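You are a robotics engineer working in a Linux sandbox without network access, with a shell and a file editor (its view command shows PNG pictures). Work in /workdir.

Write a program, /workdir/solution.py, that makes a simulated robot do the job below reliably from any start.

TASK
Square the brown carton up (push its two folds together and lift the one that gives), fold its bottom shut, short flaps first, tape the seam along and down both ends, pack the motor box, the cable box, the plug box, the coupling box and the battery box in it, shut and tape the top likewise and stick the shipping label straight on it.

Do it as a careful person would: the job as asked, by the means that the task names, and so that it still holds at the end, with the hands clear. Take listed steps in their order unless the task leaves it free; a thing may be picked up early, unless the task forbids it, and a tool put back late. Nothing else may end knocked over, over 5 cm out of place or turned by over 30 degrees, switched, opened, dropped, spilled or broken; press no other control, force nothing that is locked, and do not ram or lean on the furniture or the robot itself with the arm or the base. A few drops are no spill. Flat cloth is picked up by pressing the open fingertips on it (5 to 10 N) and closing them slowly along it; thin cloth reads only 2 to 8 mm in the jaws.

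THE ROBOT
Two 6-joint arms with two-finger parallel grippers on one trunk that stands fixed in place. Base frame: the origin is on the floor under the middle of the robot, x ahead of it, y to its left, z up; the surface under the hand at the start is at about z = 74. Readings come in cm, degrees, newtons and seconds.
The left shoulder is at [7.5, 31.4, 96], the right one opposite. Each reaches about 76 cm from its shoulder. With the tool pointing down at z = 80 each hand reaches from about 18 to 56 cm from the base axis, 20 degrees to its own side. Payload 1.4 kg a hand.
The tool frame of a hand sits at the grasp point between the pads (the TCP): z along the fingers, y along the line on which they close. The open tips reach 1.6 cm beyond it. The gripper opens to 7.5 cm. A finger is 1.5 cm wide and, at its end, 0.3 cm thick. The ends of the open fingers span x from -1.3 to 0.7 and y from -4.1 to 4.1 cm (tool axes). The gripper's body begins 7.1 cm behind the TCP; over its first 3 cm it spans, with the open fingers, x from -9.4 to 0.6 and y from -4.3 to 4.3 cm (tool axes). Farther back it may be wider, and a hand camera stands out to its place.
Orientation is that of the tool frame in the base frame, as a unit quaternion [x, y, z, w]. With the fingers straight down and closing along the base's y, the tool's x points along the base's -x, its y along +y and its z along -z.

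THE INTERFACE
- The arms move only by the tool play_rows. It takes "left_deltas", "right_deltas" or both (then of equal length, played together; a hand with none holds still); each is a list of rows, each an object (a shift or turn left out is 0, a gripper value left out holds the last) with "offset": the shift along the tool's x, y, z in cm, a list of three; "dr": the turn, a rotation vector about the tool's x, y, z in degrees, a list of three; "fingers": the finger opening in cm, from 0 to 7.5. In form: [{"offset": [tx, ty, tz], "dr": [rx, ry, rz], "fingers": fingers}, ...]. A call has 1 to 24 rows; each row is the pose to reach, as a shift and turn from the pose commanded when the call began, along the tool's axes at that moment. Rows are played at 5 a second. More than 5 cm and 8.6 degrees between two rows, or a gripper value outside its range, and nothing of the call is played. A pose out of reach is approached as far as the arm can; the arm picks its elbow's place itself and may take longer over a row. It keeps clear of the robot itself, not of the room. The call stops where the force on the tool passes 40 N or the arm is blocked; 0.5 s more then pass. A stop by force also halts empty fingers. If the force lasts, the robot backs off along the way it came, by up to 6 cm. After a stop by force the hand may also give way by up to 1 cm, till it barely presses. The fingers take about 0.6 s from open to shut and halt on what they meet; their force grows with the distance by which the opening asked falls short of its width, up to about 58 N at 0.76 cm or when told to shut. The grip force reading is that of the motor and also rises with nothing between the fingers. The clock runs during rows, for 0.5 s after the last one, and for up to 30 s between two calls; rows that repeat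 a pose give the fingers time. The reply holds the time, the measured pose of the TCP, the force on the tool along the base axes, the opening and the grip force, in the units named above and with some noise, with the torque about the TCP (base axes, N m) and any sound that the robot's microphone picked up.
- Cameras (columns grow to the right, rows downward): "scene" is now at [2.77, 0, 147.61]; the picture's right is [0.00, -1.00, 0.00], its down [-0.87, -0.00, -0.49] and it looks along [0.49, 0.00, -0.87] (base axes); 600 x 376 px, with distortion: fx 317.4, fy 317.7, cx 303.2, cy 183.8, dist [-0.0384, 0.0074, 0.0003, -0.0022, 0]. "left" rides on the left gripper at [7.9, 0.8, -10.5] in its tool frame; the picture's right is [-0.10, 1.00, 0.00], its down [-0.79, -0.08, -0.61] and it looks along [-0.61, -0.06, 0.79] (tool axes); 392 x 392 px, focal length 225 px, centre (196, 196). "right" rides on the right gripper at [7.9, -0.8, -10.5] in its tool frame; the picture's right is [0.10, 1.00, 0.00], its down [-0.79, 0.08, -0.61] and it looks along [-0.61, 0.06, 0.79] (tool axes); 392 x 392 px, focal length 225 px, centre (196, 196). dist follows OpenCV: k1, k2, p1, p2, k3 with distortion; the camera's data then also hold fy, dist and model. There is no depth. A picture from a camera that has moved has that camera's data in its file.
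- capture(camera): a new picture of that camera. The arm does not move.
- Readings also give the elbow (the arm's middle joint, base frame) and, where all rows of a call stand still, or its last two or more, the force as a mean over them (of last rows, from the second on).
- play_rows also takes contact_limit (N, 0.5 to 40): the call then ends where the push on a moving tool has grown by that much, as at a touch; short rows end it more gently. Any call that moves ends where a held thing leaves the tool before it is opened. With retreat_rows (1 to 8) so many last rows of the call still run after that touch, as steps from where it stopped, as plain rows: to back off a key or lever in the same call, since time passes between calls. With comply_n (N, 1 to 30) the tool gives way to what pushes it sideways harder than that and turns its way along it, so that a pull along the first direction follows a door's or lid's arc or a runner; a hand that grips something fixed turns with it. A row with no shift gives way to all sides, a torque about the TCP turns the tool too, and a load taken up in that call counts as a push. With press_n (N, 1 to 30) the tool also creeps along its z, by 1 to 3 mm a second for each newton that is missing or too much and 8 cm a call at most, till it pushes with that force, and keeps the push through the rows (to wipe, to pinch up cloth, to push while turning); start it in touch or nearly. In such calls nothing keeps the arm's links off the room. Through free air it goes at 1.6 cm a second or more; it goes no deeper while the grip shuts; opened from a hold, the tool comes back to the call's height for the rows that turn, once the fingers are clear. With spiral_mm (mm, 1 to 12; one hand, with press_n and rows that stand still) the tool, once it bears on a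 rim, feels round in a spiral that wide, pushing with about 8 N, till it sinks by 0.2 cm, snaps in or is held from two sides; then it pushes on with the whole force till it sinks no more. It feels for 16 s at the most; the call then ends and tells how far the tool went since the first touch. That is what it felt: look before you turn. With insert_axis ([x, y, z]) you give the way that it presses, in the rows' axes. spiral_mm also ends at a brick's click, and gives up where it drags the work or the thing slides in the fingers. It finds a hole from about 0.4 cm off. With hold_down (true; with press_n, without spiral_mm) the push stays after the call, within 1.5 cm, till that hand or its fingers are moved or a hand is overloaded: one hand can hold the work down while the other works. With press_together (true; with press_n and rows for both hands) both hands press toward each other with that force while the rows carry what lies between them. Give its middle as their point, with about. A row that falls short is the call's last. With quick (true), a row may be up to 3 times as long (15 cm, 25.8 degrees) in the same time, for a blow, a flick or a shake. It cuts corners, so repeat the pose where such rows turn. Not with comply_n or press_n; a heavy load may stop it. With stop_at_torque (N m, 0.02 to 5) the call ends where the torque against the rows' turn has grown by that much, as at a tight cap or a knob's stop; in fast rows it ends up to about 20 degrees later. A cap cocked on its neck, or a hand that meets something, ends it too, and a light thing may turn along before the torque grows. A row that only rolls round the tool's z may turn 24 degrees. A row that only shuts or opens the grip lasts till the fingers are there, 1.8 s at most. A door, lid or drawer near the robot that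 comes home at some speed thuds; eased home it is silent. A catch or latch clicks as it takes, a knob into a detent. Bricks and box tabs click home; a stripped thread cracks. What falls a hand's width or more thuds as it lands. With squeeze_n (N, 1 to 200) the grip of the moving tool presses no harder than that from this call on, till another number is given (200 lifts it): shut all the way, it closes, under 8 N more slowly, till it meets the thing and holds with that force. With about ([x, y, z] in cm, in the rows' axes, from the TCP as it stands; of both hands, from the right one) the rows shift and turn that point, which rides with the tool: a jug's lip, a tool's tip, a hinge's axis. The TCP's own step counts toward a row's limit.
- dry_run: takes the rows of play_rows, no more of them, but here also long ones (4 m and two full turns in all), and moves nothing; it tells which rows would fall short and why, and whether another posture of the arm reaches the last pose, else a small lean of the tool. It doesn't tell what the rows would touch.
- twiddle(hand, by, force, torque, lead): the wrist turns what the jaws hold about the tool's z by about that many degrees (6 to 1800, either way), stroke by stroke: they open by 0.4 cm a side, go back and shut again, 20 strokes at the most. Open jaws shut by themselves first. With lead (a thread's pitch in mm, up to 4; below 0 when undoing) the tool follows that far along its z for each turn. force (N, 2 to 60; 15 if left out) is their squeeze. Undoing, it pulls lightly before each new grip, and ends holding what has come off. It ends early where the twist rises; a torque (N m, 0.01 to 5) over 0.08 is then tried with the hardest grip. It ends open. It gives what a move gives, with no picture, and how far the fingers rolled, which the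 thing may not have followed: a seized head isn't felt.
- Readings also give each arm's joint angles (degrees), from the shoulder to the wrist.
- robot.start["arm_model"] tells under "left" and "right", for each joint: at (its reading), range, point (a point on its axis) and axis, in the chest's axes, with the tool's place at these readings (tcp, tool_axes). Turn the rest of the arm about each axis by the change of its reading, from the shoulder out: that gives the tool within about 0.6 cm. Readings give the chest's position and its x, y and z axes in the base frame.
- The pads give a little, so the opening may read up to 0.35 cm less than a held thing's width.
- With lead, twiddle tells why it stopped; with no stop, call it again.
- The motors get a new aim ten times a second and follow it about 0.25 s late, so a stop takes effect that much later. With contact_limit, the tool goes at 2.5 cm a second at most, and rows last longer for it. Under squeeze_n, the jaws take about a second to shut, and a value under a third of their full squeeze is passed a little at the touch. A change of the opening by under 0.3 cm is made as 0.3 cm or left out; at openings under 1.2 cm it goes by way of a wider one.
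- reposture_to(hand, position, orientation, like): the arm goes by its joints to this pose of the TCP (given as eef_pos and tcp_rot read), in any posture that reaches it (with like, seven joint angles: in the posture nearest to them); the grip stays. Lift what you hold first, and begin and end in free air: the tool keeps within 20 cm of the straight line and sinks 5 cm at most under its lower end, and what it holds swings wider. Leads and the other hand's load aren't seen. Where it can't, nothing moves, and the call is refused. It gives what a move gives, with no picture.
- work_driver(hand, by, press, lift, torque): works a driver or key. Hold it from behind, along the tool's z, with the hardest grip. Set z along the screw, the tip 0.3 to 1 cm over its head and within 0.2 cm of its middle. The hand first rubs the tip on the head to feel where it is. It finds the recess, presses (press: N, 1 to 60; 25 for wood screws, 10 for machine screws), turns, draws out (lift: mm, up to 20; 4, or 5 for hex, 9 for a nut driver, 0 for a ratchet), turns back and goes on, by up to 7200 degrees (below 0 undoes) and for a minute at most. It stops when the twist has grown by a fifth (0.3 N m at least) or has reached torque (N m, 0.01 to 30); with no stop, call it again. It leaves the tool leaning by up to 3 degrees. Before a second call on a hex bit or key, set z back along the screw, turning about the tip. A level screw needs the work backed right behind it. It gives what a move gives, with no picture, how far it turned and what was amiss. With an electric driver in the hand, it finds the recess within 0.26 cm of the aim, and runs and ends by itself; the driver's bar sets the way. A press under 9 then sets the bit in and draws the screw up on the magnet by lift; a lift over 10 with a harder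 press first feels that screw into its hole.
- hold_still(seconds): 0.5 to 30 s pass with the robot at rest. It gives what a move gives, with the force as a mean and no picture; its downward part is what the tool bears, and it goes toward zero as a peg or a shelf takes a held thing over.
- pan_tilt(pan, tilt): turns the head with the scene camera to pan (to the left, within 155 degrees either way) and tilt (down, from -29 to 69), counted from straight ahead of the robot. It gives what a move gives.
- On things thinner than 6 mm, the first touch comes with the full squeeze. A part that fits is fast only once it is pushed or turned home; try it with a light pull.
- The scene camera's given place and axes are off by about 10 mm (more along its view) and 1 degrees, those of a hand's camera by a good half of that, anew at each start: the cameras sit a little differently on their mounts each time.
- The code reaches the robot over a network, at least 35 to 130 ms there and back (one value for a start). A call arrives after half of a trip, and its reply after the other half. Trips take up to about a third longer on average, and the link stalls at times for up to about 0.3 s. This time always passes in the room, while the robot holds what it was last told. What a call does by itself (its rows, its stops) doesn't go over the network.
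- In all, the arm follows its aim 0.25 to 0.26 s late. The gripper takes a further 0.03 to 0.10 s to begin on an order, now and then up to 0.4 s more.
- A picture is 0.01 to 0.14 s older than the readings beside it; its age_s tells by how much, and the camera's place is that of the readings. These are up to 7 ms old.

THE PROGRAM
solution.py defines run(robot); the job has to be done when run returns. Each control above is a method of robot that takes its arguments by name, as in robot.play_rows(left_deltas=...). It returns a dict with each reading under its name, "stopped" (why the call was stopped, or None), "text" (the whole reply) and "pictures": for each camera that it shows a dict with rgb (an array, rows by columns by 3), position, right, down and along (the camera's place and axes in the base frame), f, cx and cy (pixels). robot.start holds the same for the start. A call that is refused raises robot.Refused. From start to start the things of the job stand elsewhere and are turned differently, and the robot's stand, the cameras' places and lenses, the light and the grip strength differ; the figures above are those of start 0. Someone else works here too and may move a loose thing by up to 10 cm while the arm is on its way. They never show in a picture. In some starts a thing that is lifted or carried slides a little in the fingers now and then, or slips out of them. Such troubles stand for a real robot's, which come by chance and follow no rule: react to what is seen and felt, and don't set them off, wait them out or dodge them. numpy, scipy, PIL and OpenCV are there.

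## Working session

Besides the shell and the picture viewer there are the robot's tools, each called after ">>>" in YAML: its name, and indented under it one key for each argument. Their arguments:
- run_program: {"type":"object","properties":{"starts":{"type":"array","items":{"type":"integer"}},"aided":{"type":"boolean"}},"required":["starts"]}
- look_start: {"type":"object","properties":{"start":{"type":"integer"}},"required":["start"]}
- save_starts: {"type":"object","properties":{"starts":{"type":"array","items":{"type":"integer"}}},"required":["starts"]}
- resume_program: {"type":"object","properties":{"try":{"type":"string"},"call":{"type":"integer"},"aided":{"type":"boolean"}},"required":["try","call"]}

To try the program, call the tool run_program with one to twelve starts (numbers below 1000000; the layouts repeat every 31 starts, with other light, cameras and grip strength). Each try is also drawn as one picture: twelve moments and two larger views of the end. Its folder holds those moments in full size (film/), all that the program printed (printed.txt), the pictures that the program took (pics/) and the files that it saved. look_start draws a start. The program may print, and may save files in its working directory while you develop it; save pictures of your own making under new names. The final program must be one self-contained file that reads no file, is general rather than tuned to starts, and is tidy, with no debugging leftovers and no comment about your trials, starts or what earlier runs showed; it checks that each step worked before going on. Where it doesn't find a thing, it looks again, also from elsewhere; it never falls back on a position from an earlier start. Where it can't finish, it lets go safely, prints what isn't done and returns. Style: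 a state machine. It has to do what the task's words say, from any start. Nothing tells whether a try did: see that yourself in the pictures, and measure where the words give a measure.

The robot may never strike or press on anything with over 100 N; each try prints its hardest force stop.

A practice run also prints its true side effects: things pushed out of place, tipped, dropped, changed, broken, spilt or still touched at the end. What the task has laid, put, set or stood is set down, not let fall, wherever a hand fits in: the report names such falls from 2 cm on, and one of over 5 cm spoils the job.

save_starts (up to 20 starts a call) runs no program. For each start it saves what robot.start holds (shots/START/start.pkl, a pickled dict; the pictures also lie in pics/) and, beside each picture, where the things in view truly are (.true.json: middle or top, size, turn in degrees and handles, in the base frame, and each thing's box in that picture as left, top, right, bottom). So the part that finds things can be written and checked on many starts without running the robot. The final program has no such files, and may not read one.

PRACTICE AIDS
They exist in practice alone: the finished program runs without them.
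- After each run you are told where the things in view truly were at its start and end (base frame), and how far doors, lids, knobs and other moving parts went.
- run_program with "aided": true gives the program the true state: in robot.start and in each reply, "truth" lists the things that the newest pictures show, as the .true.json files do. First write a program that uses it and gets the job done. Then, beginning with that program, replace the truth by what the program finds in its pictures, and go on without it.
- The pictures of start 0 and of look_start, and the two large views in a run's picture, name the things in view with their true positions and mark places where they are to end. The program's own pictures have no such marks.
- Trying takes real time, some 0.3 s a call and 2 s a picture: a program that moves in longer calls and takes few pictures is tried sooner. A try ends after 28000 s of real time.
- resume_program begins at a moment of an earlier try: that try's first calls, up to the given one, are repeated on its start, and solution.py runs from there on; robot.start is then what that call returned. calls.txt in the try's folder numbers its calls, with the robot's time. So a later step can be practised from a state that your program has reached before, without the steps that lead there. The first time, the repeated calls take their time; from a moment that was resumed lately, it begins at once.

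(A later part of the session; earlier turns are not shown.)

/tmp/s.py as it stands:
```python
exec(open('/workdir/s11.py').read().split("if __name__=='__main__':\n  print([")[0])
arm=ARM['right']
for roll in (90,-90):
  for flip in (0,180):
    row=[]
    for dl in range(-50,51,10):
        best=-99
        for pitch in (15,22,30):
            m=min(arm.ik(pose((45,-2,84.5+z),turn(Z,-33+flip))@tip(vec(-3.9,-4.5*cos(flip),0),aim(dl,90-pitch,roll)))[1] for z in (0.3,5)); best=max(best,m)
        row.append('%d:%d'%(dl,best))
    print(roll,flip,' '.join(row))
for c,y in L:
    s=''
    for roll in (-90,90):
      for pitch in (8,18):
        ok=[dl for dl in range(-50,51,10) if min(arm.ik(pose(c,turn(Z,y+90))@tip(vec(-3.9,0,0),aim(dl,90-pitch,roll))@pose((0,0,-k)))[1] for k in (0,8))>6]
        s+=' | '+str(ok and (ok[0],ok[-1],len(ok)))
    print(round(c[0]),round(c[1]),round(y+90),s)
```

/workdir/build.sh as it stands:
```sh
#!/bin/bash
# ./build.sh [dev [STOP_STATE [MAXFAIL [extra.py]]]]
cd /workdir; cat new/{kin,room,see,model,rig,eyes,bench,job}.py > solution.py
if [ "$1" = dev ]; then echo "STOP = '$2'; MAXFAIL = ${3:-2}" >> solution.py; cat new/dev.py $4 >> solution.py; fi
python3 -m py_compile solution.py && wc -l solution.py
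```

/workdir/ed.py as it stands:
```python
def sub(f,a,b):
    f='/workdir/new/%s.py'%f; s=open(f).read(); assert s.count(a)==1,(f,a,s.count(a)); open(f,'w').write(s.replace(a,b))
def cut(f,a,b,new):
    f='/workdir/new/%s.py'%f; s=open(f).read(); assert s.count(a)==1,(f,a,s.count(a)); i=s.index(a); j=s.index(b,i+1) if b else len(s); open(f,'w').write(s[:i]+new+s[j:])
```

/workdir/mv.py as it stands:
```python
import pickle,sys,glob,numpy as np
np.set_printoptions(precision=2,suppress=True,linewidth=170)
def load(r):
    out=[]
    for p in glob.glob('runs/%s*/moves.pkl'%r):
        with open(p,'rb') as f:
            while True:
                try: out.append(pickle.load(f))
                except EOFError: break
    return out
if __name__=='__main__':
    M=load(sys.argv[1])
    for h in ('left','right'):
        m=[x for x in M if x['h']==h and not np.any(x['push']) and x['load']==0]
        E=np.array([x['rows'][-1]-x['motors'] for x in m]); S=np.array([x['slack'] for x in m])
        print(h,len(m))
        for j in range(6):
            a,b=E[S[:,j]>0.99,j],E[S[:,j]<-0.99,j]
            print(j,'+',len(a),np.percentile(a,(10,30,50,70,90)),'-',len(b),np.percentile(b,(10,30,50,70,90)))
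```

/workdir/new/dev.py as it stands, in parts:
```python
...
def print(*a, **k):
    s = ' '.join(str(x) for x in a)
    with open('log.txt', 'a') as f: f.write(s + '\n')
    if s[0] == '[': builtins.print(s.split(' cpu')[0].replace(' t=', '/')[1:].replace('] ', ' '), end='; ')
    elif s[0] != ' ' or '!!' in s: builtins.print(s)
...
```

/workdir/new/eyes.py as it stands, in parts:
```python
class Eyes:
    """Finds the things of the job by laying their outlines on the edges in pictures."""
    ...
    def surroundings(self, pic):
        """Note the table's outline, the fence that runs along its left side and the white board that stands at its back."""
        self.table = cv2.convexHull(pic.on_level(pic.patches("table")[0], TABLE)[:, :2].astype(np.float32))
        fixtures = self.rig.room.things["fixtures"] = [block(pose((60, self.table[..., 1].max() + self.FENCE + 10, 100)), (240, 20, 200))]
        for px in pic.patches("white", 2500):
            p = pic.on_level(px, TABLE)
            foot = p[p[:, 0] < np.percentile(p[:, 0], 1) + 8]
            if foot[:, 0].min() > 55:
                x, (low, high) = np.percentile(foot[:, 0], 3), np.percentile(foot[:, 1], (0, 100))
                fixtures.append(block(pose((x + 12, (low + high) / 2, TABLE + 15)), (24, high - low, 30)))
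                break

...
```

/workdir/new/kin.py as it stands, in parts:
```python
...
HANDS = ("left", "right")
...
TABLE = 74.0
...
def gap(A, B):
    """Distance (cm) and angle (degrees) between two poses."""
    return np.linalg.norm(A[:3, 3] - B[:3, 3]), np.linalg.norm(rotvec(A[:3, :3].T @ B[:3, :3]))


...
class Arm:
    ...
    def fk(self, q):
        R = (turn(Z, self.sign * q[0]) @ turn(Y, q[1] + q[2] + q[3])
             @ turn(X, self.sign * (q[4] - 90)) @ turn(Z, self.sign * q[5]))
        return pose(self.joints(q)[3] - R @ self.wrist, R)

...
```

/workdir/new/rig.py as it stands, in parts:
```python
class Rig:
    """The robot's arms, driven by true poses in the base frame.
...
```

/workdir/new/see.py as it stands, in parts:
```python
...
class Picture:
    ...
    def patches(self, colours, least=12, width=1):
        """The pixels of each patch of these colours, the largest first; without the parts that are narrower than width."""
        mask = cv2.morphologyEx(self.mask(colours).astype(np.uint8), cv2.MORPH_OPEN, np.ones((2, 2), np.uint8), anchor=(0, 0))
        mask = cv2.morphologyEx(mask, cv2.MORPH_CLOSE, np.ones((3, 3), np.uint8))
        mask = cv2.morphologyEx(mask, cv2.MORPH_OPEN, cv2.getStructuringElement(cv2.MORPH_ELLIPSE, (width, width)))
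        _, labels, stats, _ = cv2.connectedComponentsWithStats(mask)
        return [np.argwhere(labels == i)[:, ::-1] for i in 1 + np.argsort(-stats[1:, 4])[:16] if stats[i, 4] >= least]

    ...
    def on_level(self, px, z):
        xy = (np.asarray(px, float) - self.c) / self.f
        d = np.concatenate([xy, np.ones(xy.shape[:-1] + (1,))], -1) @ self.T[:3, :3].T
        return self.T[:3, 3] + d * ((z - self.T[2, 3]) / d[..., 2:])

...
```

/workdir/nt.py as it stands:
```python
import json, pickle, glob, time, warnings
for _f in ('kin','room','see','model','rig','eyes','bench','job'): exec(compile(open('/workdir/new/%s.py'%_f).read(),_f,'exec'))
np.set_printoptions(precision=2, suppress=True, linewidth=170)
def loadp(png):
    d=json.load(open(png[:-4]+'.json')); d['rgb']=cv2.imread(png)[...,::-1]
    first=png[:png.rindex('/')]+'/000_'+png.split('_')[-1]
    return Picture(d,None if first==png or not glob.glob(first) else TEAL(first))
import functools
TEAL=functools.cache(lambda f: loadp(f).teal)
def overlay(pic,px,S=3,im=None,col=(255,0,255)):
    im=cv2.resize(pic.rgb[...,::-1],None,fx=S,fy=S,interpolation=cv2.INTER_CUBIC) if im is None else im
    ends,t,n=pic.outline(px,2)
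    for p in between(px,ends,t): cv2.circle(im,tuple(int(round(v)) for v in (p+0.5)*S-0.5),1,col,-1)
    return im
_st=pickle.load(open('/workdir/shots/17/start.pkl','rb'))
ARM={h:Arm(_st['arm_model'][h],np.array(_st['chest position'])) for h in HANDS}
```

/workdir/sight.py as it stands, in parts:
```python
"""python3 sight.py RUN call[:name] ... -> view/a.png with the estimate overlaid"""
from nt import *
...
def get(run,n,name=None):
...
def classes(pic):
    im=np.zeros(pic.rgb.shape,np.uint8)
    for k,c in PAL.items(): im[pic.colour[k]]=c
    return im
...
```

```bash
cd /workdir; head -30 runs/138_start66/log.txt | cut -c1-220; ls runs/138_start66/pics; cat new/dev.py | sed -n 1,138p | cut -c1-200
```

```text
[1 t=1] calibrate cpu1
[33 t=58] survey cpu5
   36s carton [ 48  -5 -14   1]  q0.96
   36s gun(49 -44 1) q0.87
   36s labe(77 -36 -3) q0.85
   36s motor UNSEEN q0.00
   36s cabl(71 4 166) q0.90
   36s plug UNSEEN q0.00
   36s coupling UNSEEN q0.00
   36s battery UNSEEN q0.00
Could not find the things: the motor is not to be seen.
   !! call 38 stopped: stopped in row 21 (left hand): the arm was blocked (forearm on something outside); the commanded pose is now the measured one
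   !! call 40 short {'left': (array([-54.,  24.,   0.,  59.,  90.,  84., -12.]), array([ 27.2,  57.9, 104.4]))}
   !! call 42 short {'left': (array([-54.,  24.,   0.,  59.,  90.,  84., -12.]), array([ 27.2,  57.9, 104.4]))}
[43 t=74] survey cpu10
   47s carton [ 48  -5 -14   1]  q0.98
Could not find the things: the motor is not to be seen.
[53 t=92] survey cpu14
   55s carton [ 48  -5 -14   1]  q0.97
Could not find the things: the motor is not to be seen.
[61 t=107] survey cpu18
   63s carton [ 48  -5 -14   1]  q0.97
Could not find the things: the motor is not to be seen.
[69 t=121] survey cpu23
000_left.json
000_left.png
000_right.json
000_right.png
000_scene.json
000_scene.png
008_scene.json
008_scene.png
012_right.json
012_right.png
016_right.json
016_right.png
020_right.json
020_right.png
025_right.json
025_right.png
029_right.json
029_right.png
034_right.json
034_right.png
038_right.json
038_right.png
041_scene.json
041_scene.png
043_scene.json
043_scene.png
045_scene.json
045_scene.png
055_scene.json
055_scene.png
058_scene.json
058_scene.png
066_scene.json
066_scene.png
067_scene.json
067_scene.png
076_scene.json
076_scene.png
077_scene.json
077_scene.png


# ---- development only ----
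import pickle, glob, io, time, traceback
np.set_printoptions(precision=1, suppress=True, linewidth=170)
import builtins
def print(*a, **k):
    s = ' '.join(str(x) for x in a)
    with open('log.txt', 'a') as f: f.write(s + '\n')
    if s[0] == '[': builtins.print(s.split(' cpu')[0].replace(' t=', '/')[1:].replace('] ', ' '), end='; ')
    elif s[0] != ' ' or '!!' in s: builtins.print(s)
class Proxy:
    def __init__(s, robot):
        s._r, s.n, s.t, s.truth, s.last = robot, 0, robot.start.get('time_s', 0), {}, robot.start
    def __getattr__(s, k):
        f = getattr(s._r, k)
        if k in ('start', 'Refused'): return f
        def call(**a):
            try: r = f(**a)
            except s._r.Refused as e:
                print('   !! after call', s.n, k, 'refused:', str(e)[:200]); raise
            s.n += 1
            s.t = r.get('time_s', s.t)
            if 'left_force' in r: s.last = r
            if r.get('pictures'): s.truth = {t['name']: t for t in r.get('truth') or []}
            if r.get('stopped'): print('   !! call', s.n, 'stopped:', r['stopped'])
            if any('out of reach' in k for k in r): print('   !! call', s.n, 'short', {h: (vec(*r[h + '_joint angles']).round(), vec(*r[h + '_eef_pos'])) for h in HANDS if h + '_deltas' in a})
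            h = str(r.get('heard', ''))
            if h.replace('rip', '').replace('snap', '').strip(', '): print('   !! call', s.n, 'heard', h[:80])
            return r
        return call
class Pick(pickle.Pickler):
    def persistent_id(s, o):
        if isinstance(o, Proxy): return 'robot'
        if isinstance(o, type) and o.__name__ in ('Job', 'Bench', 'Rig', 'Room', 'Eyes', 'Arm'): return o.__name__
def dump(job):
    b = io.BytesIO(); Pick(b, 4).dump(job); return b.getvalue()
def undump(data, robot):
    class U(pickle.Unpickler):
        def persistent_load(s, k): return robot if k == 'robot' else globals()[k]
    return U(io.BytesIO(data)).load()
def key(r): return np.array([r['time_s'] / 3, *r['left_joint angles'], *r['right_joint angles']])
def checkpoint(job, tag):
    job.rig.wait(0.5); r = job.rig.robot
    with open('log3.pkl', 'ab') as f: pickle.dump((key(r.last), r.n, dump(job)), f)
    print('[%d t=%.0f] %s' % (r.n, r.t, tag), flush=True)
def restore(robot):
    best = (0.25, None)
    for p in sorted(glob.glob('/workdir/runs/*/log3.pkl'))[::-1][:40]:
        with open(p, 'rb') as f:
            while True:
                try: k, n, data = pickle.load(f)
                except EOFError: break
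                d = np.abs(k - key(robot.start)).max()
                if d < best[0] - 1e-9: best = (d, n, data)
    robot.n = best[1]
    with open('log3.pkl', 'ab') as f: pickle.dump((key(robot.start), *best[1:]), f)
    return undump(best[2], robot)
def true_carton(T):
    th = 90; B = 'brown carton '
    for s in ('left', 'right', 'back'):
        if B + s + ' wall' in T: th = T[B + s + ' wall']['now']; th = 180 - th if s == 'back' else th
    d, n = vec(-cos(th), sin(th), 0), vec(sin(th), cos(th), 0)
    a, b = [], []
    for s, w in {'front': -8.5 * d - 0.15 * Y, 'back': 8.5 * d + 0.15 * Y, 'left': 12 * X + 0.17 * n, 'right': -12 * X - 0.17 * n}.items():
        k = B + s + ' wall' if s != 'front' else B[:-1]
        if k in T: a.append(w); b.append(T[k]['centre'])
        for e, sg in (('top', 1), ('bottom', -1)):
            k = B + s + ' ' + e + ' flap'
            if k in T: a.append(w + Z * sg * (4.7 if s in ('left', 'right') else 5.1)); b.append(T[k]['pivot'])
    a, b = np.array(a), np.array(b, float)
    if len(a) < 3 or np.linalg.svd(a - a.mean(0))[1][1] < 1: return None, th
    R = Rot.align_vectors(b - b.mean(0), a - a.mean(0))[0].as_matrix()
    return pose(b.mean(0) - R @ a.mean(0), R), th
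def diff(b, name):
    T = b.rig.robot.truth
    if name == 'carton':
        F, th = true_carton(T); C = b.frame(); s = 'carton %s' % b.carton.round(0).astype(int)
        if F is not None: s += ' e%s %.0f tilt%.0f th%.0f' % (C[:3, 3] - F[:3, 3], wrap(bearing(C[:3, 0]) - bearing(F[:3, 0]), 180), np.degrees(np.arccos(np.abs(F[2, :3]).max().clip(0, 1))), th)
        return s + ' ' + ' '.join('%s%.0f' % (''.join(w[0] for w in n.split()[2:4]), t['now']) for n, t in sorted(T.items()) if n.endswith('flap') and abs(t['now']) > 4)
    t = T.get({'gun': 'red tape gun', 'label': 'shipping label'}.get(name, name + ' box')); P = b.place[name]
    s = '%s(%.0f %.0f %.0f)' % (name[:4], *P[:2, 3], bearing(P[:3, 0]))
    return s + ('e(%.1f %.1f %.1f %.0f)' % (*(P[:3, 3] - t['centre']), wrap(bearing(P[:3, 0]) - t['yaw'], 90)) if t else '')
SCORES = []; _match = match
def match(*a):
    r = _match(*a); SCORES.append(r[0]); return r
_spot = Bench.spot
def spot(b, pic, name, anywhere=True):
    ok = _spot(b, pic, name, anywhere); hand = pic.hand is not None
    s = (diff(b, name) if ok else name + ' UNSEEN') + ' q%.2f' % max(SCORES or [0]); SCORES.clear()
    last = globals().setdefault('LAST', {})
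    now = (ok, hand, (b.carton[:3] if name == 'carton' else b.place[name][:2, 3]) if ok else 0)
    if name not in last or last[name][:2] != now[:2] or np.abs(last[name][2] - now[2]).max() > 0.5 or name == 'carton' and anywhere:
        print('   %d%s %s' % (b.rig.robot.n, 'H' if hand else 's', s))
    last[name] = now
    with open('sights.pkl', 'ab') as f: pickle.dump((b.rig.robot.n, name, ok, pic.T, b.stance, b.carton, dict(b.place)), f)
    return ok
Bench.spot = spot
_held = Eyes.held
def held(e, hand, name, grip):
    g = _held(e, hand, name, grip)
    print('   %d held' % e.rig.robot.n, name, '-' if g is None else '%s %s' % ((inv(g) @ grip)[:3, 3], rotvec((inv(g) @ grip)[:3, :3])), 'q%.2f' % max(SCORES)); SCORES.clear()
    return g
Eyes.held = held
def show(g, tag='', hands=HANDS):
    print('   %d' % g.robot.n, tag, ' | '.join('%s %s lag%s F%s' % (h[0], apply(g.now[h], g.point[h]), g.lag(h), vec(*g.robot.last[h + '_force']).round()) for h in hands))
def run(robot):
    robot = Proxy(robot)
    job = restore(robot) if robot.t > 0 else Job(robot)
    globals().get('patch', lambda job: None)(job)
    step = Job.step
    class Stop(Exception): pass
    def stepped(job):
        checkpoint(job, job.state + ' cpu%.0f' % time.process_time())
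        if job.state == STOP or sum(int(v) for k, v in job.failures.items() if k != "true_up") >= before + MAXFAIL: raise Stop
        step(job)
    before = sum(int(v) for k, v in job.failures.items() if k != "true_up")
    Job.step = stepped
    try: job.run()
    except Stop: pass
_play = Rig.play
def play(g, commands, fingers=None, **o):
    _play(g, commands, fingers, **o)
    with open('moves.pkl', 'ab') as f:
        for h, c in commands.items(): pickle.dump(dict(n=g.robot.n, h=h, rows=np.array(c), motors=g.motors[h], goal=g.goal[h], angles=g.angles[h], slack=g.slack[h], trim=g.trim[h], push=g.push[h], loa
Rig.play = play
_taped = Eyes.taped
def taped(e, pic, points, across):
    blue = sample(pic.tint[..., 1], pic.project(points[:, None] + np.outer((-5.5, 5.5, -1.2, 0, 1.2), across)))
    print('   %d taped' % e.rig.robot.n, (100 * (blue[:, :2].min(1) - blue[:, 2:].min(1))).round())
    return _taped(e, pic, points, across)
Eyes.taped = taped
_stuck = Job.stuck_label
def stuck(j):
    L = _stuck(j); T = j.rig.robot.truth; t = T.get('shipping label'); F = true_carton(T)[0]
    print('   %d label' % j.rig.robot.n, None if L is None else (L[:2, 3], round(bearing(L[:3, 0]), 1)), 'q%.2f' % max(SCORES or [0]), t and F is not None and (apply(inv(F), vec(*t['centre'])), round(
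    return L
Job.stuck_label = stuck
```

```bash
cd /workdir; cat > a_.py <<'E'
from sight import *
pic=loadp('runs/138_start66/pics/008_scene.png'); print(pic.teal,loadp('runs/138_start66/pics/000_scene.png').teal,[len(p) for p in pic.patches('table')][:5])
cv2.imwrite('view/a.png',np.hstack([pic.rgb[...,::-1],classes(pic)]))
E
python3 a_.py
```

```text
[ -0.39   0.06 125.73] [ -0.38   0.06 127.13] [21793, 18877]
```

View /workdir/view/a.png

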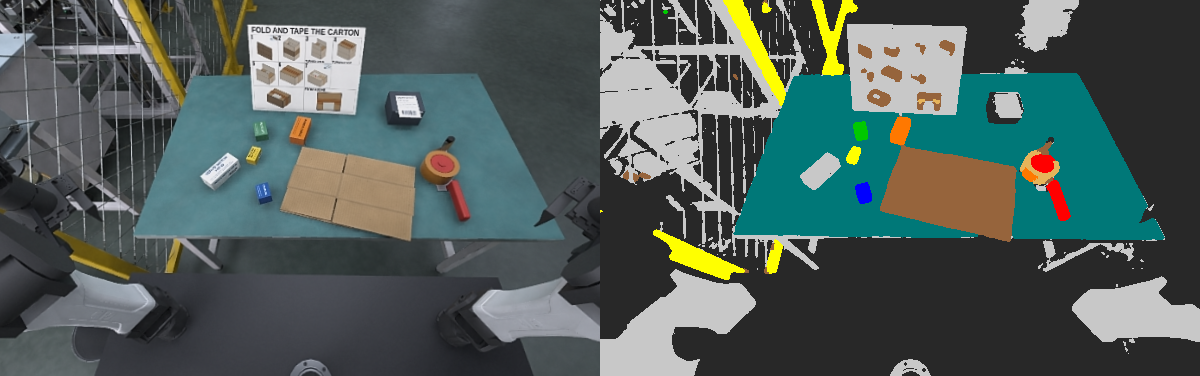

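```bash
cd /workdir; cat > e_.py <<'E'
from ed import *
sub('eyes','''pic.on_level(pic.patches("table")[0], TABLE)''','''pic.on_level(np.vstack(pic.patches("table", 1500)), TABLE)''')
E
python3 e_.py; cat > a_.py <<'E'
from sight import *
class G: pass
E_=Eyes.__new__(Eyes); E_.rig=G(); E_.rig.room=G(); E_.rig.room.things={}
fs=[sorted(glob.glob(d+'/pics/*scene.png'))[1] for d in sorted(glob.glob('runs/1[23]?_*')) if len(glob.glob(d+'/pics/*scene.png'))>3 and glob.glob(d+'/pics/000_scene.png') and 'calibrate' in open(d+'/log.txt').readline()]
fs+=sorted(glob.glob('shots/*/pics/000_scene.png'))
rows=[]
for f in fs:
    p=loadp(f); E_.surroundings(p); t=E_.table.reshape(-1,2); fx=E_.rig.room.things['fixtures']
    size=np.ptp(t,axis=0); rows.append(size)
    if not (74<size[0]<86 and 126<size[1]<140) or len(fx)<2: print(f,t.min(0),t.max(0),size,[len(x) for x in p.patches('table')][:4],len(fx))
print(len(fs),np.percentile(rows,(0,50,100),axis=0))
E
python3 a_.py; cat > exp/t11.py <<'E'
_play2=Rig.play
def play(g,commands,fingers=None,**o):
    before={h:(g.sent[h].copy(),g.motors[h].copy(),g.goal[h].copy()) for h in HANDS}
    try: _play2(g,commands,fingers,**o)
    except Trouble:
        for h in HANDS: print('   ',h,'sent-motors',before[h][0]-before[h][1],'motors',before[h][1],'after',g.motors[h],'cmd',[c-before[h][1] for c in commands.get(h,[])][:12],'tcp',g.arm[h].fk(before[h][0])[:3,3],g.arm[h].fk(before[h][1])[:3,3])
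        print('   ',g.robot.last['text'])
        raise
Rig.play=play
E
./build.sh dev turn_upright 1 exp/t11.py
```

```text
shots/0/pics/000_scene.png [ 18.08 -73.18] [95.85 56.46] [ 77.77 129.64] [31209, 16865, 2583, 56] 1
shots/100/pics/000_scene.png [ 24.29 -57.34] [105.93  74.27] [ 81.64 131.62] [36774, 9035, 96] 1
shots/102/pics/000_scene.png [ 18.97 -62.49] [85.11 57.67] [ 66.14 120.16] [23131, 5796, 992, 765] 2
shots/103/pics/000_scene.png [ 16.46 -67.53] [90.16 58.64] [ 73.7  126.17] [28719, 4058, 531, 224] 2
shots/104/pics/000_scene.png [ 30.   -71.31] [108.04  58.8 ] [ 78.04 130.11] [20594, 3025, 236, 40] 1
shots/105/pics/000_scene.png [ 19.36 -45.49] [87.86 55.52] [ 68.5  101.02] [20818, 1819, 1412, 1332] 1
shots/109/pics/000_scene.png [ 24.06 -67.69] [104.22  51.11] [ 80.16 118.81] [41976, 1062, 575] 2
shots/13/pics/000_scene.png [ 21.78 -64.62] [106.87  74.68] [ 85.09 139.3 ] [26427, 7278, 1221, 54] 1
shots/15/pics/000_scene.png [ 14.11 -68.11] [92.76 56.07] [ 78.65 124.17] [40353, 2624, 707, 213] 2
shots/16/pics/000_scene.png [ 25.82 -67.9 ] [107.62  52.21] [ 81.8  120.11] [41531, 1234, 608] 2
shots/31/pics/000_scene.png [ 20.77 -65.48] [78.91 55.99] [ 58.14 121.47] [16901, 13152, 5745, 1493] 2
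shots/34/pics/000_scene.png [ 23.   -62.84] [99.55 55.61] [ 76.55 118.45] [20978, 10893, 1485, 220] 2
shots/35/pics/000_scene.png [ 28.91 -67.65] [108.96  56.9 ] [ 80.04 124.55] [29616, 9462, 465, 39] 2
shots/37/pics/000_scene.png [ 16.81 -76.44] [95.85 57.12] [ 79.03 133.56] [17468, 6379, 2339, 507] 1
shots/39/pics/000_scene.png [ 20.16 -61.57] [97.08 64.09] [ 76.92 125.66] [18970, 6457, 5900, 682] 2
shots/40/pics/000_scene.png [ 20.58 -54.56] [87.75 57.21] [ 67.17 111.77] [19333, 4733, 1458, 668] 2
shots/45/pics/000_scene.png [ 23.95 -60.54] [100.43  67.72] [ 76.48 128.26] [26807, 3609, 13] 1
shots/46/pics/000_scene.png [ 16.53 -67.08] [96.16 59.51] [ 79.64 126.59] [55567] 1
shots/47/pics/000_scene.png [ 25.78 -49.42] [110.57  54.67] [ 84.79 104.09] [39321, 1545, 1491, 905] 2
shots/66/pics/000_scene.png [ 30.16 -67.22] [109.16  51.77] [ 79.   118.99] [18755, 5285, 3127, 745] 2
shots/67/pics/000_scene.png [ 20.74 -68.7 ] [100.86  55.88] [ 80.12 124.57] [53969, 515] 2
shots/71/pics/000_scene.png [ 17.07 -61.76] [91.97 56.45] [ 74.9  118.21] [36527, 6504, 1365, 306] 2
shots/73/pics/000_scene.png [ 31.12 -67.8 ] [111.85  64.07] [ 80.73 131.88] [31291, 8294, 7149] 1
shots/76/pics/000_scene.png [ 25.25 -65.74] [107.14  65.54] [ 81.88 131.28] [27675, 5372] 1
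shots/77/pics/000_scene.png [ 18.54 -62.08] [94.69 56.96] [ 76.15 119.05] [34597, 421, 400, 21] 2
shots/95/pics/000_scene.png [ 18.1 -68.1] [96.7 60. ] [ 78.6  128.11] [34189, 2439, 162, 22] 1
117 [[ 58.14 101.02]
 [ 80.04 131.12]
 [ 85.09 139.3 ]]
2131 solution.py
```

>>> resume_program:
  try: "138_start78"
  call: 263

```text
start 78: the program ran to its end; ended at 604 s after 59 calls; force stops 0; side effects: none; picture: runs/139_start78/film.png
truly, at the start (base frame, cm): motor box middle [31.0, 13.9, 76.1], turned -120.0 degrees; brown carton inside top [37.2, -7.0, 82.8], turned -87.0 degrees; cable box middle [55.3, 35.9, 75.8], turned -81.0 degrees; plug box middle [68.0, 14.2, 75.6], turned -25.0 degrees; coupling box middle [38.8, 26.5, 76.0], turned 49.0 degrees; battery box middle [71.6, 4.3, 75.3], turned 24.0 degrees; shipping label middle [74.2, -45.5, 81.5], turned -98.0 degrees; brown carton front bottom flap middle [32.3, -7.2, 74.2], turned to 0.0 degrees (shut 90.0, open 0.0); brown carton left bottom flap middle [32.5, -3.7, 74.9], turned to 0.0 degrees (shut 90.0, open 0.0); brown carton back bottom flap middle [33.1, -24.2, 75.2], turned to 0.0 degrees (shut 90.0, open 0.0); brown carton left wall middle [41.5, -3.3, 74.9], turned to 2.0 degrees (shut 90.0, open 0.0); brown carton back wall middle [42.4, -23.8, 75.2], turned to 178.0 degrees (shut 90.0, open 0.0); brown carton front top flap middle [51.0, -6.4, 74.2], turned to 0.0 degrees (shut 90.0, open 0.0); brown carton left top flap middle [50.5, -2.9, 74.9], turned to 0.0 degrees (shut 90.0, open 0.0); brown carton back top flap middle [51.8, -23.3, 75.2], turned to 0.0 degrees (shut 90.0, open 0.0); red tape gun middle [48.3, -42.4, 76.9], turned 14.0 degrees
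truly, at the end (base frame, cm): brown carton middle [41.2, -10.3, 87.6], turned -33.0 degrees; motor box middle [37.8, 39.8, 76.1], turned -163.0 degrees; brown carton inside top [45.9, -3.0, 92.1], turned -33.0 degrees; cable box middle [55.3, 35.9, 75.8], turned -81.0 degrees; plug box middle [68.0, 16.8, 75.6], turned -26.0 degrees; coupling box middle [35.7, 29.3, 76.0], turned 89.0 degrees; shipping label middle [74.2, -45.5, 81.5], turned -98.0 degrees; brown carton right wall middle [56.0, -9.6, 87.6], turned to 90.6 degrees (shut 90.0, open 0.0); brown carton left bottom flap middle [39.2, 1.3, 92.2], turned to 91.9 degrees (shut 90.0, open 0.0); brown carton left wall middle [35.6, 3.7, 87.6], turned to 90.6 degrees (shut 90.0, open 0.0); brown carton right top flap middle [56.0, -9.6, 78.7], turned to -0.0 degrees (shut 90.0, open 0.0); brown carton front bottom flap middle [43.5, -6.7, 92.7], turned to 90.3 degrees (shut 90.0, open 0.0); red tape gun middle [49.2, -54.9, 76.9], turned 35.0 degrees; label feeder middle [76.8, -45.8, 77.7], turned -98.0 degrees; brown carton back bottom flap middle [48.1, 0.7, 92.7], turned to 90.3 degrees (shut 90.0, open 0.0); brown carton front top flap middle [41.2, -10.2, 78.3], turned to 1.2 degrees (shut 90.0, open 0.0)
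truly, parts that move: brown carton front bottom flap turns from 90 (shut) to 0 (open) degrees: 0 at the start, -1.5 to 90.3 on the way, 90.3 at the end; brown carton left bottom flap turns from 90 (shut) to 0 (open) degrees: 0 at the start, 0 to 156.7 on the way, 91.9 at the end; brown carton back bottom flap turns from 90 (shut) to 0 (open) degrees: 0 at the start, -1.8 to 90.3 on the way, 90.3 at the end; brown carton left wall turns from 90 (shut) to 0 (open) degrees: 2 at the start, 2 to 135 on the way, 90.6 at the end; brown carton back wall turns from 90 (shut) to 0 (open) degrees: 178 at the start, 45 to 178 on the way, 89.4 at the end; brown carton front top flap turns from 90 (shut) to 0 (open) degrees: 0 at the start, -1.5 to 2.5 on the way, 1.2 at the end; brown carton left top flap turns from 90 (shut) to 0 (open) degrees: 0 at the start, 0 to 0 on the way, 0 at the end; brown carton back top flap turns from 90 (shut) to 0 (open) degrees: 0 at the start, -0.2 to 4.2 on the way, 0.9 at the end
264/485 tape_bottom; 322/604 turn_upright;
```

```bash
cd /workdir; cat > a_.py <<'E'
import mv
from nt import *
np.set_printoptions(precision=1)
for run,a,b in (('138_start78',279,283),('139_start78',279,290),('138_start67',284,288),('138_start78',398,405),('138_start67',388,398),('138_start78',365,371)):
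    M=mv.load(run); print(run)
    for x in M:
        if a<=x['n']<=b:
            A=ARM[x['h']]; d=gap(A.fk(x['rows'][-1]),A.fk(x['motors']))
            print(x['n'],x['h'][0],len(x['rows']),'lead',x['rows'][-1]-x['motors'],'%.1f cm %.1f deg'%d,'slack',x['slack'],'trim',x['trim'],'err',x['goal']-x['angles'],A.fk(x['motors'])[:3,3])
E
python3 a_.py; grep -E "^(28[0-4]|40[2-5]) " runs/138_start78/calls.txt; ls runs/138_start78/
```

```text
138_start78
279 l 10 lead [ 0.1  4.2  4.5  6.5 -0.5 -0.3] 8.1 cm 15.2 deg slack [ 1.  1.  1. -1.  1. -1.] trim [ 0.  0.  0. -0. -0.  0.] err [-0.3 -0.4  0.7 -0.9 -0.6  0.6] [38.8  1.1 94.8]
280 r 3 lead [ 0.5 -4.1  0.4 -3.5  0.4 -1.3] 4.6 cm 8.3 deg slack [ 1. -1.  1.  1.  1. -1.] trim [ 0.  -0.   0.  -0.  -0.1 -0.2] err [-0.  -0.6  0.6 -0.9  0.5  0.3] [ 58.7 -10.8 108.1]
281 r 2 lead [ 0.4 -4.1 -0.1 -5.3 -0.  -1.3] 5.6 cm 10.6 deg slack [ 1. -1.  1. -1.  1. -1.] trim [ 0.  -0.5  0.5  0.3  0.2 -0.2] err [-0.1 -0.1 -0.5  0.6 -0.3  0.2] [ 58.8 -10.8 108.2]
282 r 2 lead [ 0.5 -4.  -2.6 -2.9 -1.8 -1.3] 6.8 cm 10.9 deg slack [ 1. -1. -1.  1. -1. -1.] trim [ 0.  -0.5  0.7  0.1  0.3 -0.2] err [-0.   0.  -0.2 -0.4 -0.1  0.3] [ 58.6 -10.8 108.2]
139_start78
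279 l 10 lead [ 0.1  4.3  4.2  7.  -0.6 -0.3] 8.1 cm 15.5 deg slack [ 1.  1.  1. -1.  1. -1.] trim [ 0.  0.  0. -0. -0.  0.] err [-0.3 -0.2  0.4 -0.4 -0.7  0.6] [38.9  1.  94.8]
280 r 3 lead [ 0.6 -4.1  0.6 -6.3  0.5 -1.3] 5.3 cm 10.7 deg slack [ 1. -1.  1. -1.  1. -1.] trim [ 0.  -0.   0.  -0.2 -0.2 -0.1] err [ 0.1 -0.6  0.8  0.3  0.6  0.3] [ 58.9 -10.9 108.7]
281 r 2 lead [ 0.5 -4.   0.1 -5.8  0.  -1.2] 5.5 cm 10.6 deg slack [ 1. -1.  1. -1.  1. -1.] trim [ 0.1 -0.5  0.7 -0.2  0.3 -0.1] err [-0.   0.  -0.4  0.8 -0.4  0.4] [ 58.8 -11.1 108.4]
282 r 2 lead [ 0.5 -4.  -2.8 -2.9 -1.9 -0.3] 6.8 cm 10.1 deg slack [ 1. -1. -1.  1. -1.  1.] trim [ 0.1 -0.5  0.8 -0.5  0.4 -0.2] err [-0.   0.  -0.4  0.2 -0.3 -0.5] [ 58.6 -11.  108.2]
283 r 2 lead [ 0.5 -4.  -2.9 -2.9 -2.  -1.3] 6.9 cm 11.1 deg slack [ 1. -1. -1.  1. -1. -1.] trim [ 0.1 -0.5  0.4 -0.3  0.2 -0.1] err [-0.   0.  -0.2  0.  -0.1  0.2] [ 58.6 -11.  108.3]
284 r 9 lead [ 2.7 -2.5 -1.6  5.8 -6.9  9.4] 6.4 cm 13.8 deg slack [ 1.  -0.1 -1.   1.   1.   1. ] trim [ 0.1 -0.2  0.  -0.   0.1 -0.1] err [-0.3 -0.3  0.4  0.9  0.1 -0.9] [ 57.3 -10.  112.3]
285 r 8 lead [ 0.6 -3.7 -0.1 -6.   0.6 -1.5] 5.3 cm 10.9 deg slack [ 1. -1.  1. -1.  1. -1.] trim [ 0. -0.  0. -0.  0. -0.] err [-0.1 -0.3  0.1 -0.   0.8 -0.6] [ 54.8  -9.  115.2]
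286 r 15 lead [ 0.7 -0.3  1.6  1.4  0.9  1.1] 1.8 cm 3.3 deg slack [ 1. -1.  1. -1.  1.  1.] trim [ 0. -0.  0. -0.  0. -0.] err [-0.1 -0.2  0.  -1.1  0.6 -0.5] [ 44.9  -2.7 114.3]
287 l 16 lead [-0.5  0.8 -1.   1.  -1.8 -1.5] 0.2 cm 2.0 deg slack [-1.  1. -1.  1. -1. -1.] trim [ 0.  0.  0. -0. -0.  0.] err [-0.  -0.3  0.5 -0.1 -0.9 -0.6] [ 46.6  13.3 101.9]
288 r 13 lead [0.7 0.1 1.4 2.2 0.5 1. ] 2.2 cm 3.6 deg slack [ 1. -1.  1. -1.  1. -1.] trim [ 0. -0.  0. -0.  0. -0.] err [-0.1  0.  -0.3 -0.3  1.  -0.7] [ 34.5   4.4 113.3]
289 r 16 lead [ 0.6  1.2  1.  -1.1 -0.3  3.7] 1.7 cm 3.1 deg slack [ 1.   1.   0.7 -1.   1.  -1. ] trim [ 0. -0.  0. -0.  0. -0.] err [-0.2 -0.1  0.1  0.4  0.7 -0.2] [ 22.6  12.1 108. ]
290 l 13 lead [-0.5  1.2 -1.   0.9 -1.9 -1.1] 0.2 cm 1.7 deg slack [-1.  1. -1.  1. -1. -1.] trim [ 0.  0.  0. -0. -0.  0.] err [-0.1 -0.3  0.4 -0.1 -0.8 -0.2] [50.2  4.2 98.2]
138_start67
285 l 10 lead [-0.3  4.5  3.6  7.2 -0.7 -0.3] 7.9 cm 15.5 deg slack [-1.  1.  1. -1.  1. -1.] trim [ 0.   0.  -0.   0.  -0.1 -0.1] err [ 0.2  0.1 -0.2 -0.2 -0.8  0.7] [38.7  2.8 94.5]
286 r 3 lead [ 0.1 -4.1 -1.1 -3.2  0.6 -0.9] 5.6 cm 9.1 deg slack [ 1. -1.  1.  1.  1. -1.] trim [-0.2 -0.2  0.  -0.   0.2  0.1] err [-0.2 -0.3 -0.9 -0.4  0.3  0.4] [ 58.2 -10.3 108. ]
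288 l 2 lead [-0.4  5.3  3.8  7.6 -0.7 -0.4] 8.6 cm 16.7 deg slack [-1.  1.  1. -1.  1. -1.] trim [ 0.   0.  -0.   0.  -0.1 -0.1] err [ 0.1  0.9 -0.1  0.1 -0.9  0.6] [38.8  2.6 95.2]
138_start78
399 r 3 lead [ 0.6  1.2  1.  -1.2 -0.9  0.9] 1.5 cm 1.5 deg slack [ 1.   1.   1.  -1.  -0.9  1. ] trim [-0.  0.  0. -0.  0.  0.] err [ 0.2 -0.3  0.3 -0.3  0.  -0. ] [ 43.5 -59.7  80.4]
400 r 4 lead [ 0.5  1.8  0.3 -0.7 -0.6  0.6] 1.6 cm 1.7 deg slack [ 1.   1.   1.  -1.  -0.7  1. ] trim [-0.  0.  0. -0.  0.  0.] err [ 0.   0.3 -0.4  0.2  0.1 -0.3] [ 44.4 -59.   76.9]
401 r 6 lead [ 0.5  1.8  0.2 -0.2 -0.6  0.7] 1.7 cm 2.1 deg slack [ 1.   1.   1.  -1.  -0.7  1. ] trim [-0.  0.  0. -0.  0.  0.] err [ 0.   0.3 -0.5  0.7  0.1 -0.3] [ 44.5 -59.1  76.8]
402 r 6 lead [-0.4 -3.7 -2.   0.7 -5.1 -0.3] 5.1 cm 7.2 deg slack [-1.  -1.  -1.   1.  -0.8 -1. ] trim [-0.  0.  0. -0.  0.  0.] err [ 0.  -0.4  0.2 -0.   0.2  0.6] [ 44.  -59.5  82.1]
405 l 2 lead [0. 0. 0. 0. 0. 0.] 0.0 cm 0.1 deg slack [0. 0. 0. 0. 0. 0.] trim [0. 0. 0. 0. 0. 0.] err [-0.1 -0.1  0.   0.1 -0.1 -0. ] [ 39.1   1.3 103.1]
138_start67
388 l 23 lead [ -1.9  -0.8   6.8  24.   -4.5 -20.1] 10.1 cm 15.1 deg slack [ 1.  1.  1. -1. -1. -1.] trim [-0.  0.  0.  0.  0. -0.] err [ -2.4  -2.2   6.1  25.3  -3.5 -19.2] [ 56.6   8.5 101.4]
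388 r 23 lead [ 0.2 -0.9  0.8 -1.2  0.7  0.7] 0.5 cm 2.0 deg slack [ 1. -1.  1. -1.  1.  1.] trim [-0.  0.  0. -0.  0. -0.] err [-0.2  0.   0.   0.1 -0.3 -0.2] [36.8 -7.8 93.9]
389 l 2 lead [ -2.2  -3.2   9.1  27.6  -4.7 -23.5] 10.1 cm 15.5 deg slack [-1. -1.  1.  1. -1. -1.] trim [  0.7   0.7   4.9  -7.6  -2.8 -15.4] err [-2.5 -2.4  3.5 33.9 -0.9 -7.3] [ 55.9   8.9 102. ]
390 l 2 lead [ -3.8  -5.    4.5  40.9  -1.9 -28.8] 9.3 cm 16.5 deg slack [-1. -1.  1.  1. -1. -1.] trim [ -1.3  -1.2   7.7  19.5  -3.5 -21.2] err [-2.1 -2.2 -3.8 20.   2.6 -6.7] [52.6  9.2 94.1]
391 l 2 lead [ -3.9  -3.8   1.3  44.    0.3 -31.5] 9.0 cm 15.8 deg slack [-1. -1. -1.  1.  1. -1.] trim [ -3.   -3.    8.9  35.5  -4.2 -26.6] err [-0.5  0.8 -6.3  7.1  3.6 -4. ] [51.3 10.7 92.3]
393 l 3 lead [ -2.7  -1.2   7.6  22.8  -2.5 -20.6] 9.9 cm 14.0 deg slack [ 1.  1.  1. -1.  1.  1.] trim [ -1.7  -0.9   3.4   3.1  -2.4 -21.3] err [-1.5 -1.7  3.6 21.  -0.9 -0.3] [55.9  8.5 96.3]
393 r 3 lead [ 0.2  0.9  0.2 -1.9  0.8  0.7] 0.3 cm 1.5 deg slack [ 1.   1.   0.9 -1.   1.   1. ] trim [-0.  0.  0. -0.  0. -0.] err [-0.2  0.1 -0.3 -0.6 -0.2 -0.2] [37.5 -6.9 90.3]
394 l 2 lead [ -3.2  -3.6   9.5  24.6  -4.5 -20.7] 9.8 cm 14.9 deg slack [-1. -1.  1.  1. -1.  1.] trim [ -1.2  -0.4   6.2  -3.2  -2.2 -21.3] err [-1.5 -1.8  2.7 26.5 -1.3 -0.4] [55.7  8.8 97.4]
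394 r 2 lead [ 0.3  0.9 -1.  -1.1  0.8  0.7] 0.8 cm 1.8 deg slack [ 1.  1. -1. -1.  1.  1.] trim [-0.   0.   0.1 -0.5  0.  -0. ] err [-0.1 -0.1  0.2  0.7 -0.2 -0.2] [38.  -6.4 91. ]
395 l 2 lead [ -4.1  -5.    7.6  35.7  -2.8 -24.9] 10.4 cm 17.8 deg slack [-1. -1.  1.  1. -1. -1.] trim [ -2.4  -1.8   8.4  17.9  -3.2 -21.1] err [-1.2 -1.7 -1.4 16.5  1.4 -2.9] [53.2  8.9 92.2]
395 r 2 lead [ 0.2  0.9 -1.   1.3  0.9  0.6] 0.2 cm 1.0 deg slack [ 1.  1. -1.  1.  1.  1.] trim [-0.   0.   0.1 -0.7  0.  -0. ] err [-0.2 -0.1  0.2  0.7 -0.1 -0.3] [37.9 -6.4 90.9]
396 l 2 lead [ -4.4  -4.6   4.7  36.9  -0.8 -26.9] 9.5 cm 15.7 deg slack [-1. -1. -1.  1.  1. -1.] trim [ -3.4  -3.1   8.8  31.1  -3.7 -23.4] err [-0.5  0.1 -2.8  4.5  2.  -2.6] [52.   9.6 89.9]
396 r 2 lead [ 0.2  0.8 -0.9  1.3  0.9 -0.7] 0.2 cm 2.0 deg slack [ 1.  1. -1.  1.  1. -1.] trim [-0.   0.   0.1 -0.2  0.   0.1] err [-0.2 -0.2  0.3  0.2 -0.1  0.1] [37.8 -6.5 90.8]
398 l 2 lead [ 0.2  0.   0.   0.1 -0.8  0. ] 0.4 cm 1.0 deg slack [0. 0. 0. 0. 0. 0.] trim [0. 0. 0. 0. 0. 0.] err [ 0.   0.1 -0.   0.2 -0.9 -0.1] [53.5  6.1 96.7]
138_start78
366 l 3 lead [ -2.2  -1.    8.1  21.5  -1.8 -20.1] 9.9 cm 13.3 deg slack [ 1.  1.  1. -1.  1.  1.] trim [ -1.2  -0.8   1.7   3.   -2.7 -19.7] err [-1.5 -1.7  5.8 19.8  0.  -1.4] [58.9  7.7 97.5]
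366 r 3 lead [ 0.6  0.6  0.1 -1.3  1.  -0.1] 0.3 cm 0.9 deg slack [ 1.   1.   0.6 -1.   1.  -0.7] trim [-0.   0.   0.2 -0.   0.   0.2] err [ 0.1 -0.3 -0.4 -0.   0.   0.4] [39.6 -7.1 90.4]
367 l 2 lead [ -2.8  -3.6   9.5  22.6  -2.7 -20.3] 9.2 cm 13.5 deg slack [-1. -1.  1.  1.  1. -1.] trim [ -0.7  -0.3   6.3  -2.9  -2.7 -19.3] err [-1.6 -1.8  2.6 24.2 -0.9 -0.2] [58.3  8.1 97. ]
367 r 2 lead [ 0.7 -1.3 -1.5 -0.2  1.   1.2] 2.2 cm 3.8 deg slack [ 1. -1. -1. -1.  1.  1.] trim [ 0.1  0.1  0.3 -0.   0.   0. ] err [ 0.2 -0.3 -0.5  1.2  0.   0.3] [39.9 -6.9 90.8]
368 l 2 lead [ -3.7  -4.9   7.5  33.3  -2.7 -24. ] 9.8 cm 16.4 deg slack [-1. -1.  1.  1. -1. -1.] trim [ -2.   -1.7   8.4  16.5  -2.4 -19.4] err [-1.2 -1.6 -1.5 15.5  0.7 -3.7] [56.1  8.4 92.2]
369 l 2 lead [ -4.   -3.8   5.4  33.1  -0.4 -25. ] 9.5 cm 14.9 deg slack [-1. -1. -1.  1.  1. -1.] trim [ -3.   -3.    8.8  28.9  -2.6 -22.4] err [-0.5  0.8 -2.1  2.8  1.3 -1.8] [55.2  9.2 90.8]
371 l 2 lead [ 0.2  0.   0.   0.  -0.7  0.1] 0.4 cm 0.9 deg slack [0. 0. 0. 0. 0. 0.] trim [0. 0. 0. 0. 0. 0.] err [ 0.   0.1 -0.   0.1 -0.8  0. ] [56.2  5.2 98.2]
280 515.1 s play_rows
281 516.1 s play_rows
282 517.0 s play_rows
283 518.5 s play_rows
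284 519.5 s play_rows
402 734.6 s play_rows
403 740.2 s play_rows
404 743.1 s play_rows
405 744.1 s play_rows
calls.txt
film
film.png
log.txt
log3.pkl
moves.pkl
pics
printed.txt
sights.pkl
solution.py
```

```bash
cd /workdir; cat > a_.py <<'E'
import mv
from nt import *
np.set_printoptions(precision=1)
out=[]
for d in sorted(glob.glob('runs/1[23]?_*')):
    run=d[5:]
    if run in('138_start67','138_start78') or not glob.glob(d+'/moves.pkl'): continue
    M=mv.load(run); last={}
    for x in M:
        A=ARM[x['h']]; h=x['h']
        if h in last:
            dist=gap(A.fk(x['rows'][-1]),A.fk(x['motors'])); moved=gap(A.fk(x['motors']),A.fk(last[h]))[0]
            if moved<0.6: out.append((round(dist[0],1),round(dist[1]),round(moved,2),len(x['rows']),run,x['n'],h,x['rows'][-1]-x['motors'],x['push'],x['load']))
        last[h]=x['motors']
out.sort(key=lambda r:-r[0])
for r in [r for r in out if r[3]<=2][:14]+out[:10]+[r for r in out if np.abs(r[8]).max()==0][:14]: print(*r[:9])
E
python3 a_.py; grep -h "blocked" runs/1[0-3]*/log.txt | grep "!!" | cut -c1-130 | sort | uniq -c | sort -rn | head -20
```

```text
12.7 22 0.12 1 121_start36 176 right [  7.7  -0.7   1.1  10.1 -18.2   6.1] [-6.4 20.  -0.8]
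11.0 19 0.19 1 121_start36 174 right [  6.7  -0.9   0.7   8.7 -15.6   5.4] [-5.5 17.1 -0.7]
10.2 16 0.22 2 136_start43 457 left [ 0.4  4.8  3.6  7.8 -2.8 -1.4] [0. 0. 0.]
9.3 15 0.17 1 121_start36 172 right [  5.8  -1.1   0.4   7.4 -12.9   4.7] [-4.6 14.3 -0.6]
9.3 15 0.12 1 121_start36 198 right [  5.8  -1.3   0.3   6.1 -13.5   4.8] [-4.6 14.3 -0.6]
9.3 15 0.14 2 136_start36 425 left [ 0.4  5.3  2.2  7.6 -1.  -1.4] [0. 0. 0.]
9.0 17 0.32 2 138_start69 486 right [ 0.3  4.   2.7 10.1  3.5 -0.6] [  0.   0. -12.]
8.9 17 0.37 2 133_start50 461 right [ 0.3  4.1  2.6 10.   3.  -0.7] [  0.   0. -12.]
8.8 16 0.35 2 133_start31 546 right [ 0.2  4.   2.6  9.7  2.9 -0.7] [  0.   0. -12.]
8.8 16 0.33 2 133_start34 550 right [ 0.2  3.6  2.9  9.9  2.7 -0.7] [  0.   0. -12.]
8.8 17 0.4 2 136_start35 572 right [ 0.1  3.7  2.5 10.5  2.7 -0.6] [  0.   0. -12.]
8.8 17 0.3 2 136_start43 490 right [ 0.4  3.7  2.6 10.6  3.2 -0.5] [  0.   0. -12.]
8.8 17 0.37 2 138_start68 481 right [ 0.1  3.9  2.5 10.3  3.3 -0.6] [  0.   0. -12.]
8.6 16 0.43 2 133_start48 426 right [ 0.2  3.7  2.5 10.1  3.1 -0.6] [  0.   0. -12.]
12.7 22 0.12 1 121_start36 176 right [  7.7  -0.7   1.1  10.1 -18.2   6.1] [-6.4 20.  -0.8]
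11.0 19 0.19 1 121_start36 174 right [  6.7  -0.9   0.7   8.7 -15.6   5.4] [-5.5 17.1 -0.7]
10.2 16 0.22 2 136_start43 457 left [ 0.4  4.8  3.6  7.8 -2.8 -1.4] [0. 0. 0.]
9.3 15 0.17 1 121_start36 172 right [  5.8  -1.1   0.4   7.4 -12.9   4.7] [-4.6 14.3 -0.6]
9.3 15 0.12 1 121_start36 198 right [  5.8  -1.3   0.3   6.1 -13.5   4.8] [-4.6 14.3 -0.6]
9.3 15 0.14 2 136_start36 425 left [ 0.4  5.3  2.2  7.6 -1.  -1.4] [0. 0. 0.]
9.0 17 0.32 2 138_start69 486 right [ 0.3  4.   2.7 10.1  3.5 -0.6] [  0.   0. -12.]
8.9 17 0.37 2 133_start50 461 right [ 0.3  4.1  2.6 10.   3.  -0.7] [  0.   0. -12.]
8.8 16 0.35 2 133_start31 546 right [ 0.2  4.   2.6  9.7  2.9 -0.7] [  0.   0. -12.]
8.8 16 0.33 2 133_start34 550 right [ 0.2  3.6  2.9  9.9  2.7 -0.7] [  0.   0. -12.]
10.2 16 0.22 2 136_start43 457 left [ 0.4  4.8  3.6  7.8 -2.8 -1.4] [0. 0. 0.]
9.3 15 0.14 2 136_start36 425 left [ 0.4  5.3  2.2  7.6 -1.  -1.4] [0. 0. 0.]
8.7 12 0.56 3 136_start43 458 left [ 0.5  4.7  3.4  4.  -2.4 -0.7] [0. 0. 0.]
8.4 13 0.06 2 136_start43 456 left [ 0.4  4.2  3.1  5.6 -2.3 -1.4] [0. 0. 0.]
7.9 14 0.6 2 132_start42 369 right [ 0.3 -3.4 -3.6 -5.5  0.3 -1.8] [0. 0. 0.]
7.7 12 0.18 2 136_start36 424 left [ 0.4  4.6  1.9  5.4 -1.  -1.4] [0. 0. 0.]
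7.6 10 0.04 2 130_start44 555 right [-0.2 -3.6 -4.1 -3.2  0.2  1.3] [0. 0. 0.]
7.2 11 0.45 2 130_start42 368 right [ 0.2 -3.6 -3.8 -2.6  0.2 -1.9] [0. 0. 0.]
7.1 11 0.48 2 136_start35 614 right [ 0.4 -4.1 -2.7 -2.7 -2.2 -1.4] [0. 0. 0.]
7.0 11 0.21 2 132_start42 368 right [ 0.4 -3.4 -3.9 -2.5  0.7 -1.8] [0. 0. 0.]
7.0 10 0.16 2 136_start35 342 right [ 0.3 -3.7 -3.3 -2.8 -0.  -0.1] [0. 0. 0.]
7.0 10 0.22 2 136_start38 263 right [ 0.3 -3.8 -2.9 -3.3 -0.1  0.2] [0. 0. 0.]
6.9 11 0.19 2 132_start42 367 right [ 0.4 -3.4 -3.9 -1.9  0.7 -1.8] [0. 0. 0.]
6.9 11 0.11 2 139_start78 283 right [ 0.5 -4.  -2.9 -2.9 -2.  -1.3] [0. 0. 0.]
      1    !! call 505 stopped: stopped in row 15 (left hand): the arm was blocked (forearm on something outside); the commanded pose is n
      1    !! call 492 stopped: stopped in row 4 (left hand): the arm was blocked (forearm on something outside); the commanded pose is no
      1    !! call 472 stopped: stopped in row 5 (left hand): the arm was blocked; the commanded pose is now the measured one
      1    !! call 467 stopped: stopped in row 18 (left hand): the arm was blocked (forearm on something outside); the commanded pose is n
      1    !! call 404 stopped: stopped in row 9 (right hand): the arm was blocked; the commanded pose is now the measured one
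      1    !! call 397 stopped: stopped in row 9 (right hand): the arm was blocked; the commanded pose is now the measured one
      1    !! call 38 stopped: stopped in row 21 (left hand): the arm was blocked (forearm on something outside); the commanded pose is no
      1    !! call 370 stopped: stopped in row 10 (right hand): the arm was blocked (hand on something outside); the commanded pose is now
      1    !! call 315 stopped: stopped in row 2 (left hand): the arm was blocked (hand on something outside); the commanded pose is now t
      1    !! call 287 stopped: stopped in row 2 (right hand): the arm was blocked; the commanded pose is now the measured one
      1    !! call 283 stopped: stopped in row 2 (right hand): the arm was blocked; the commanded pose is now the measured one
      1    !! call 249 stopped: stopped in row 2 (right hand): the arm was blocked; the commanded pose is now the measured one
      1    !! call 200 stopped: stopped in row 1 (right hand): the arm was blocked; the commanded pose is now the measured one
      1    !! call 189 stopped: stopped in row 1 (right hand): the arm was blocked (hand on something outside); the commanded pose is now 
      1    !! call 154 stopped: stopped in row 1 (right hand): the arm was blocked (hand on something outside); the commanded pose is now 
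```

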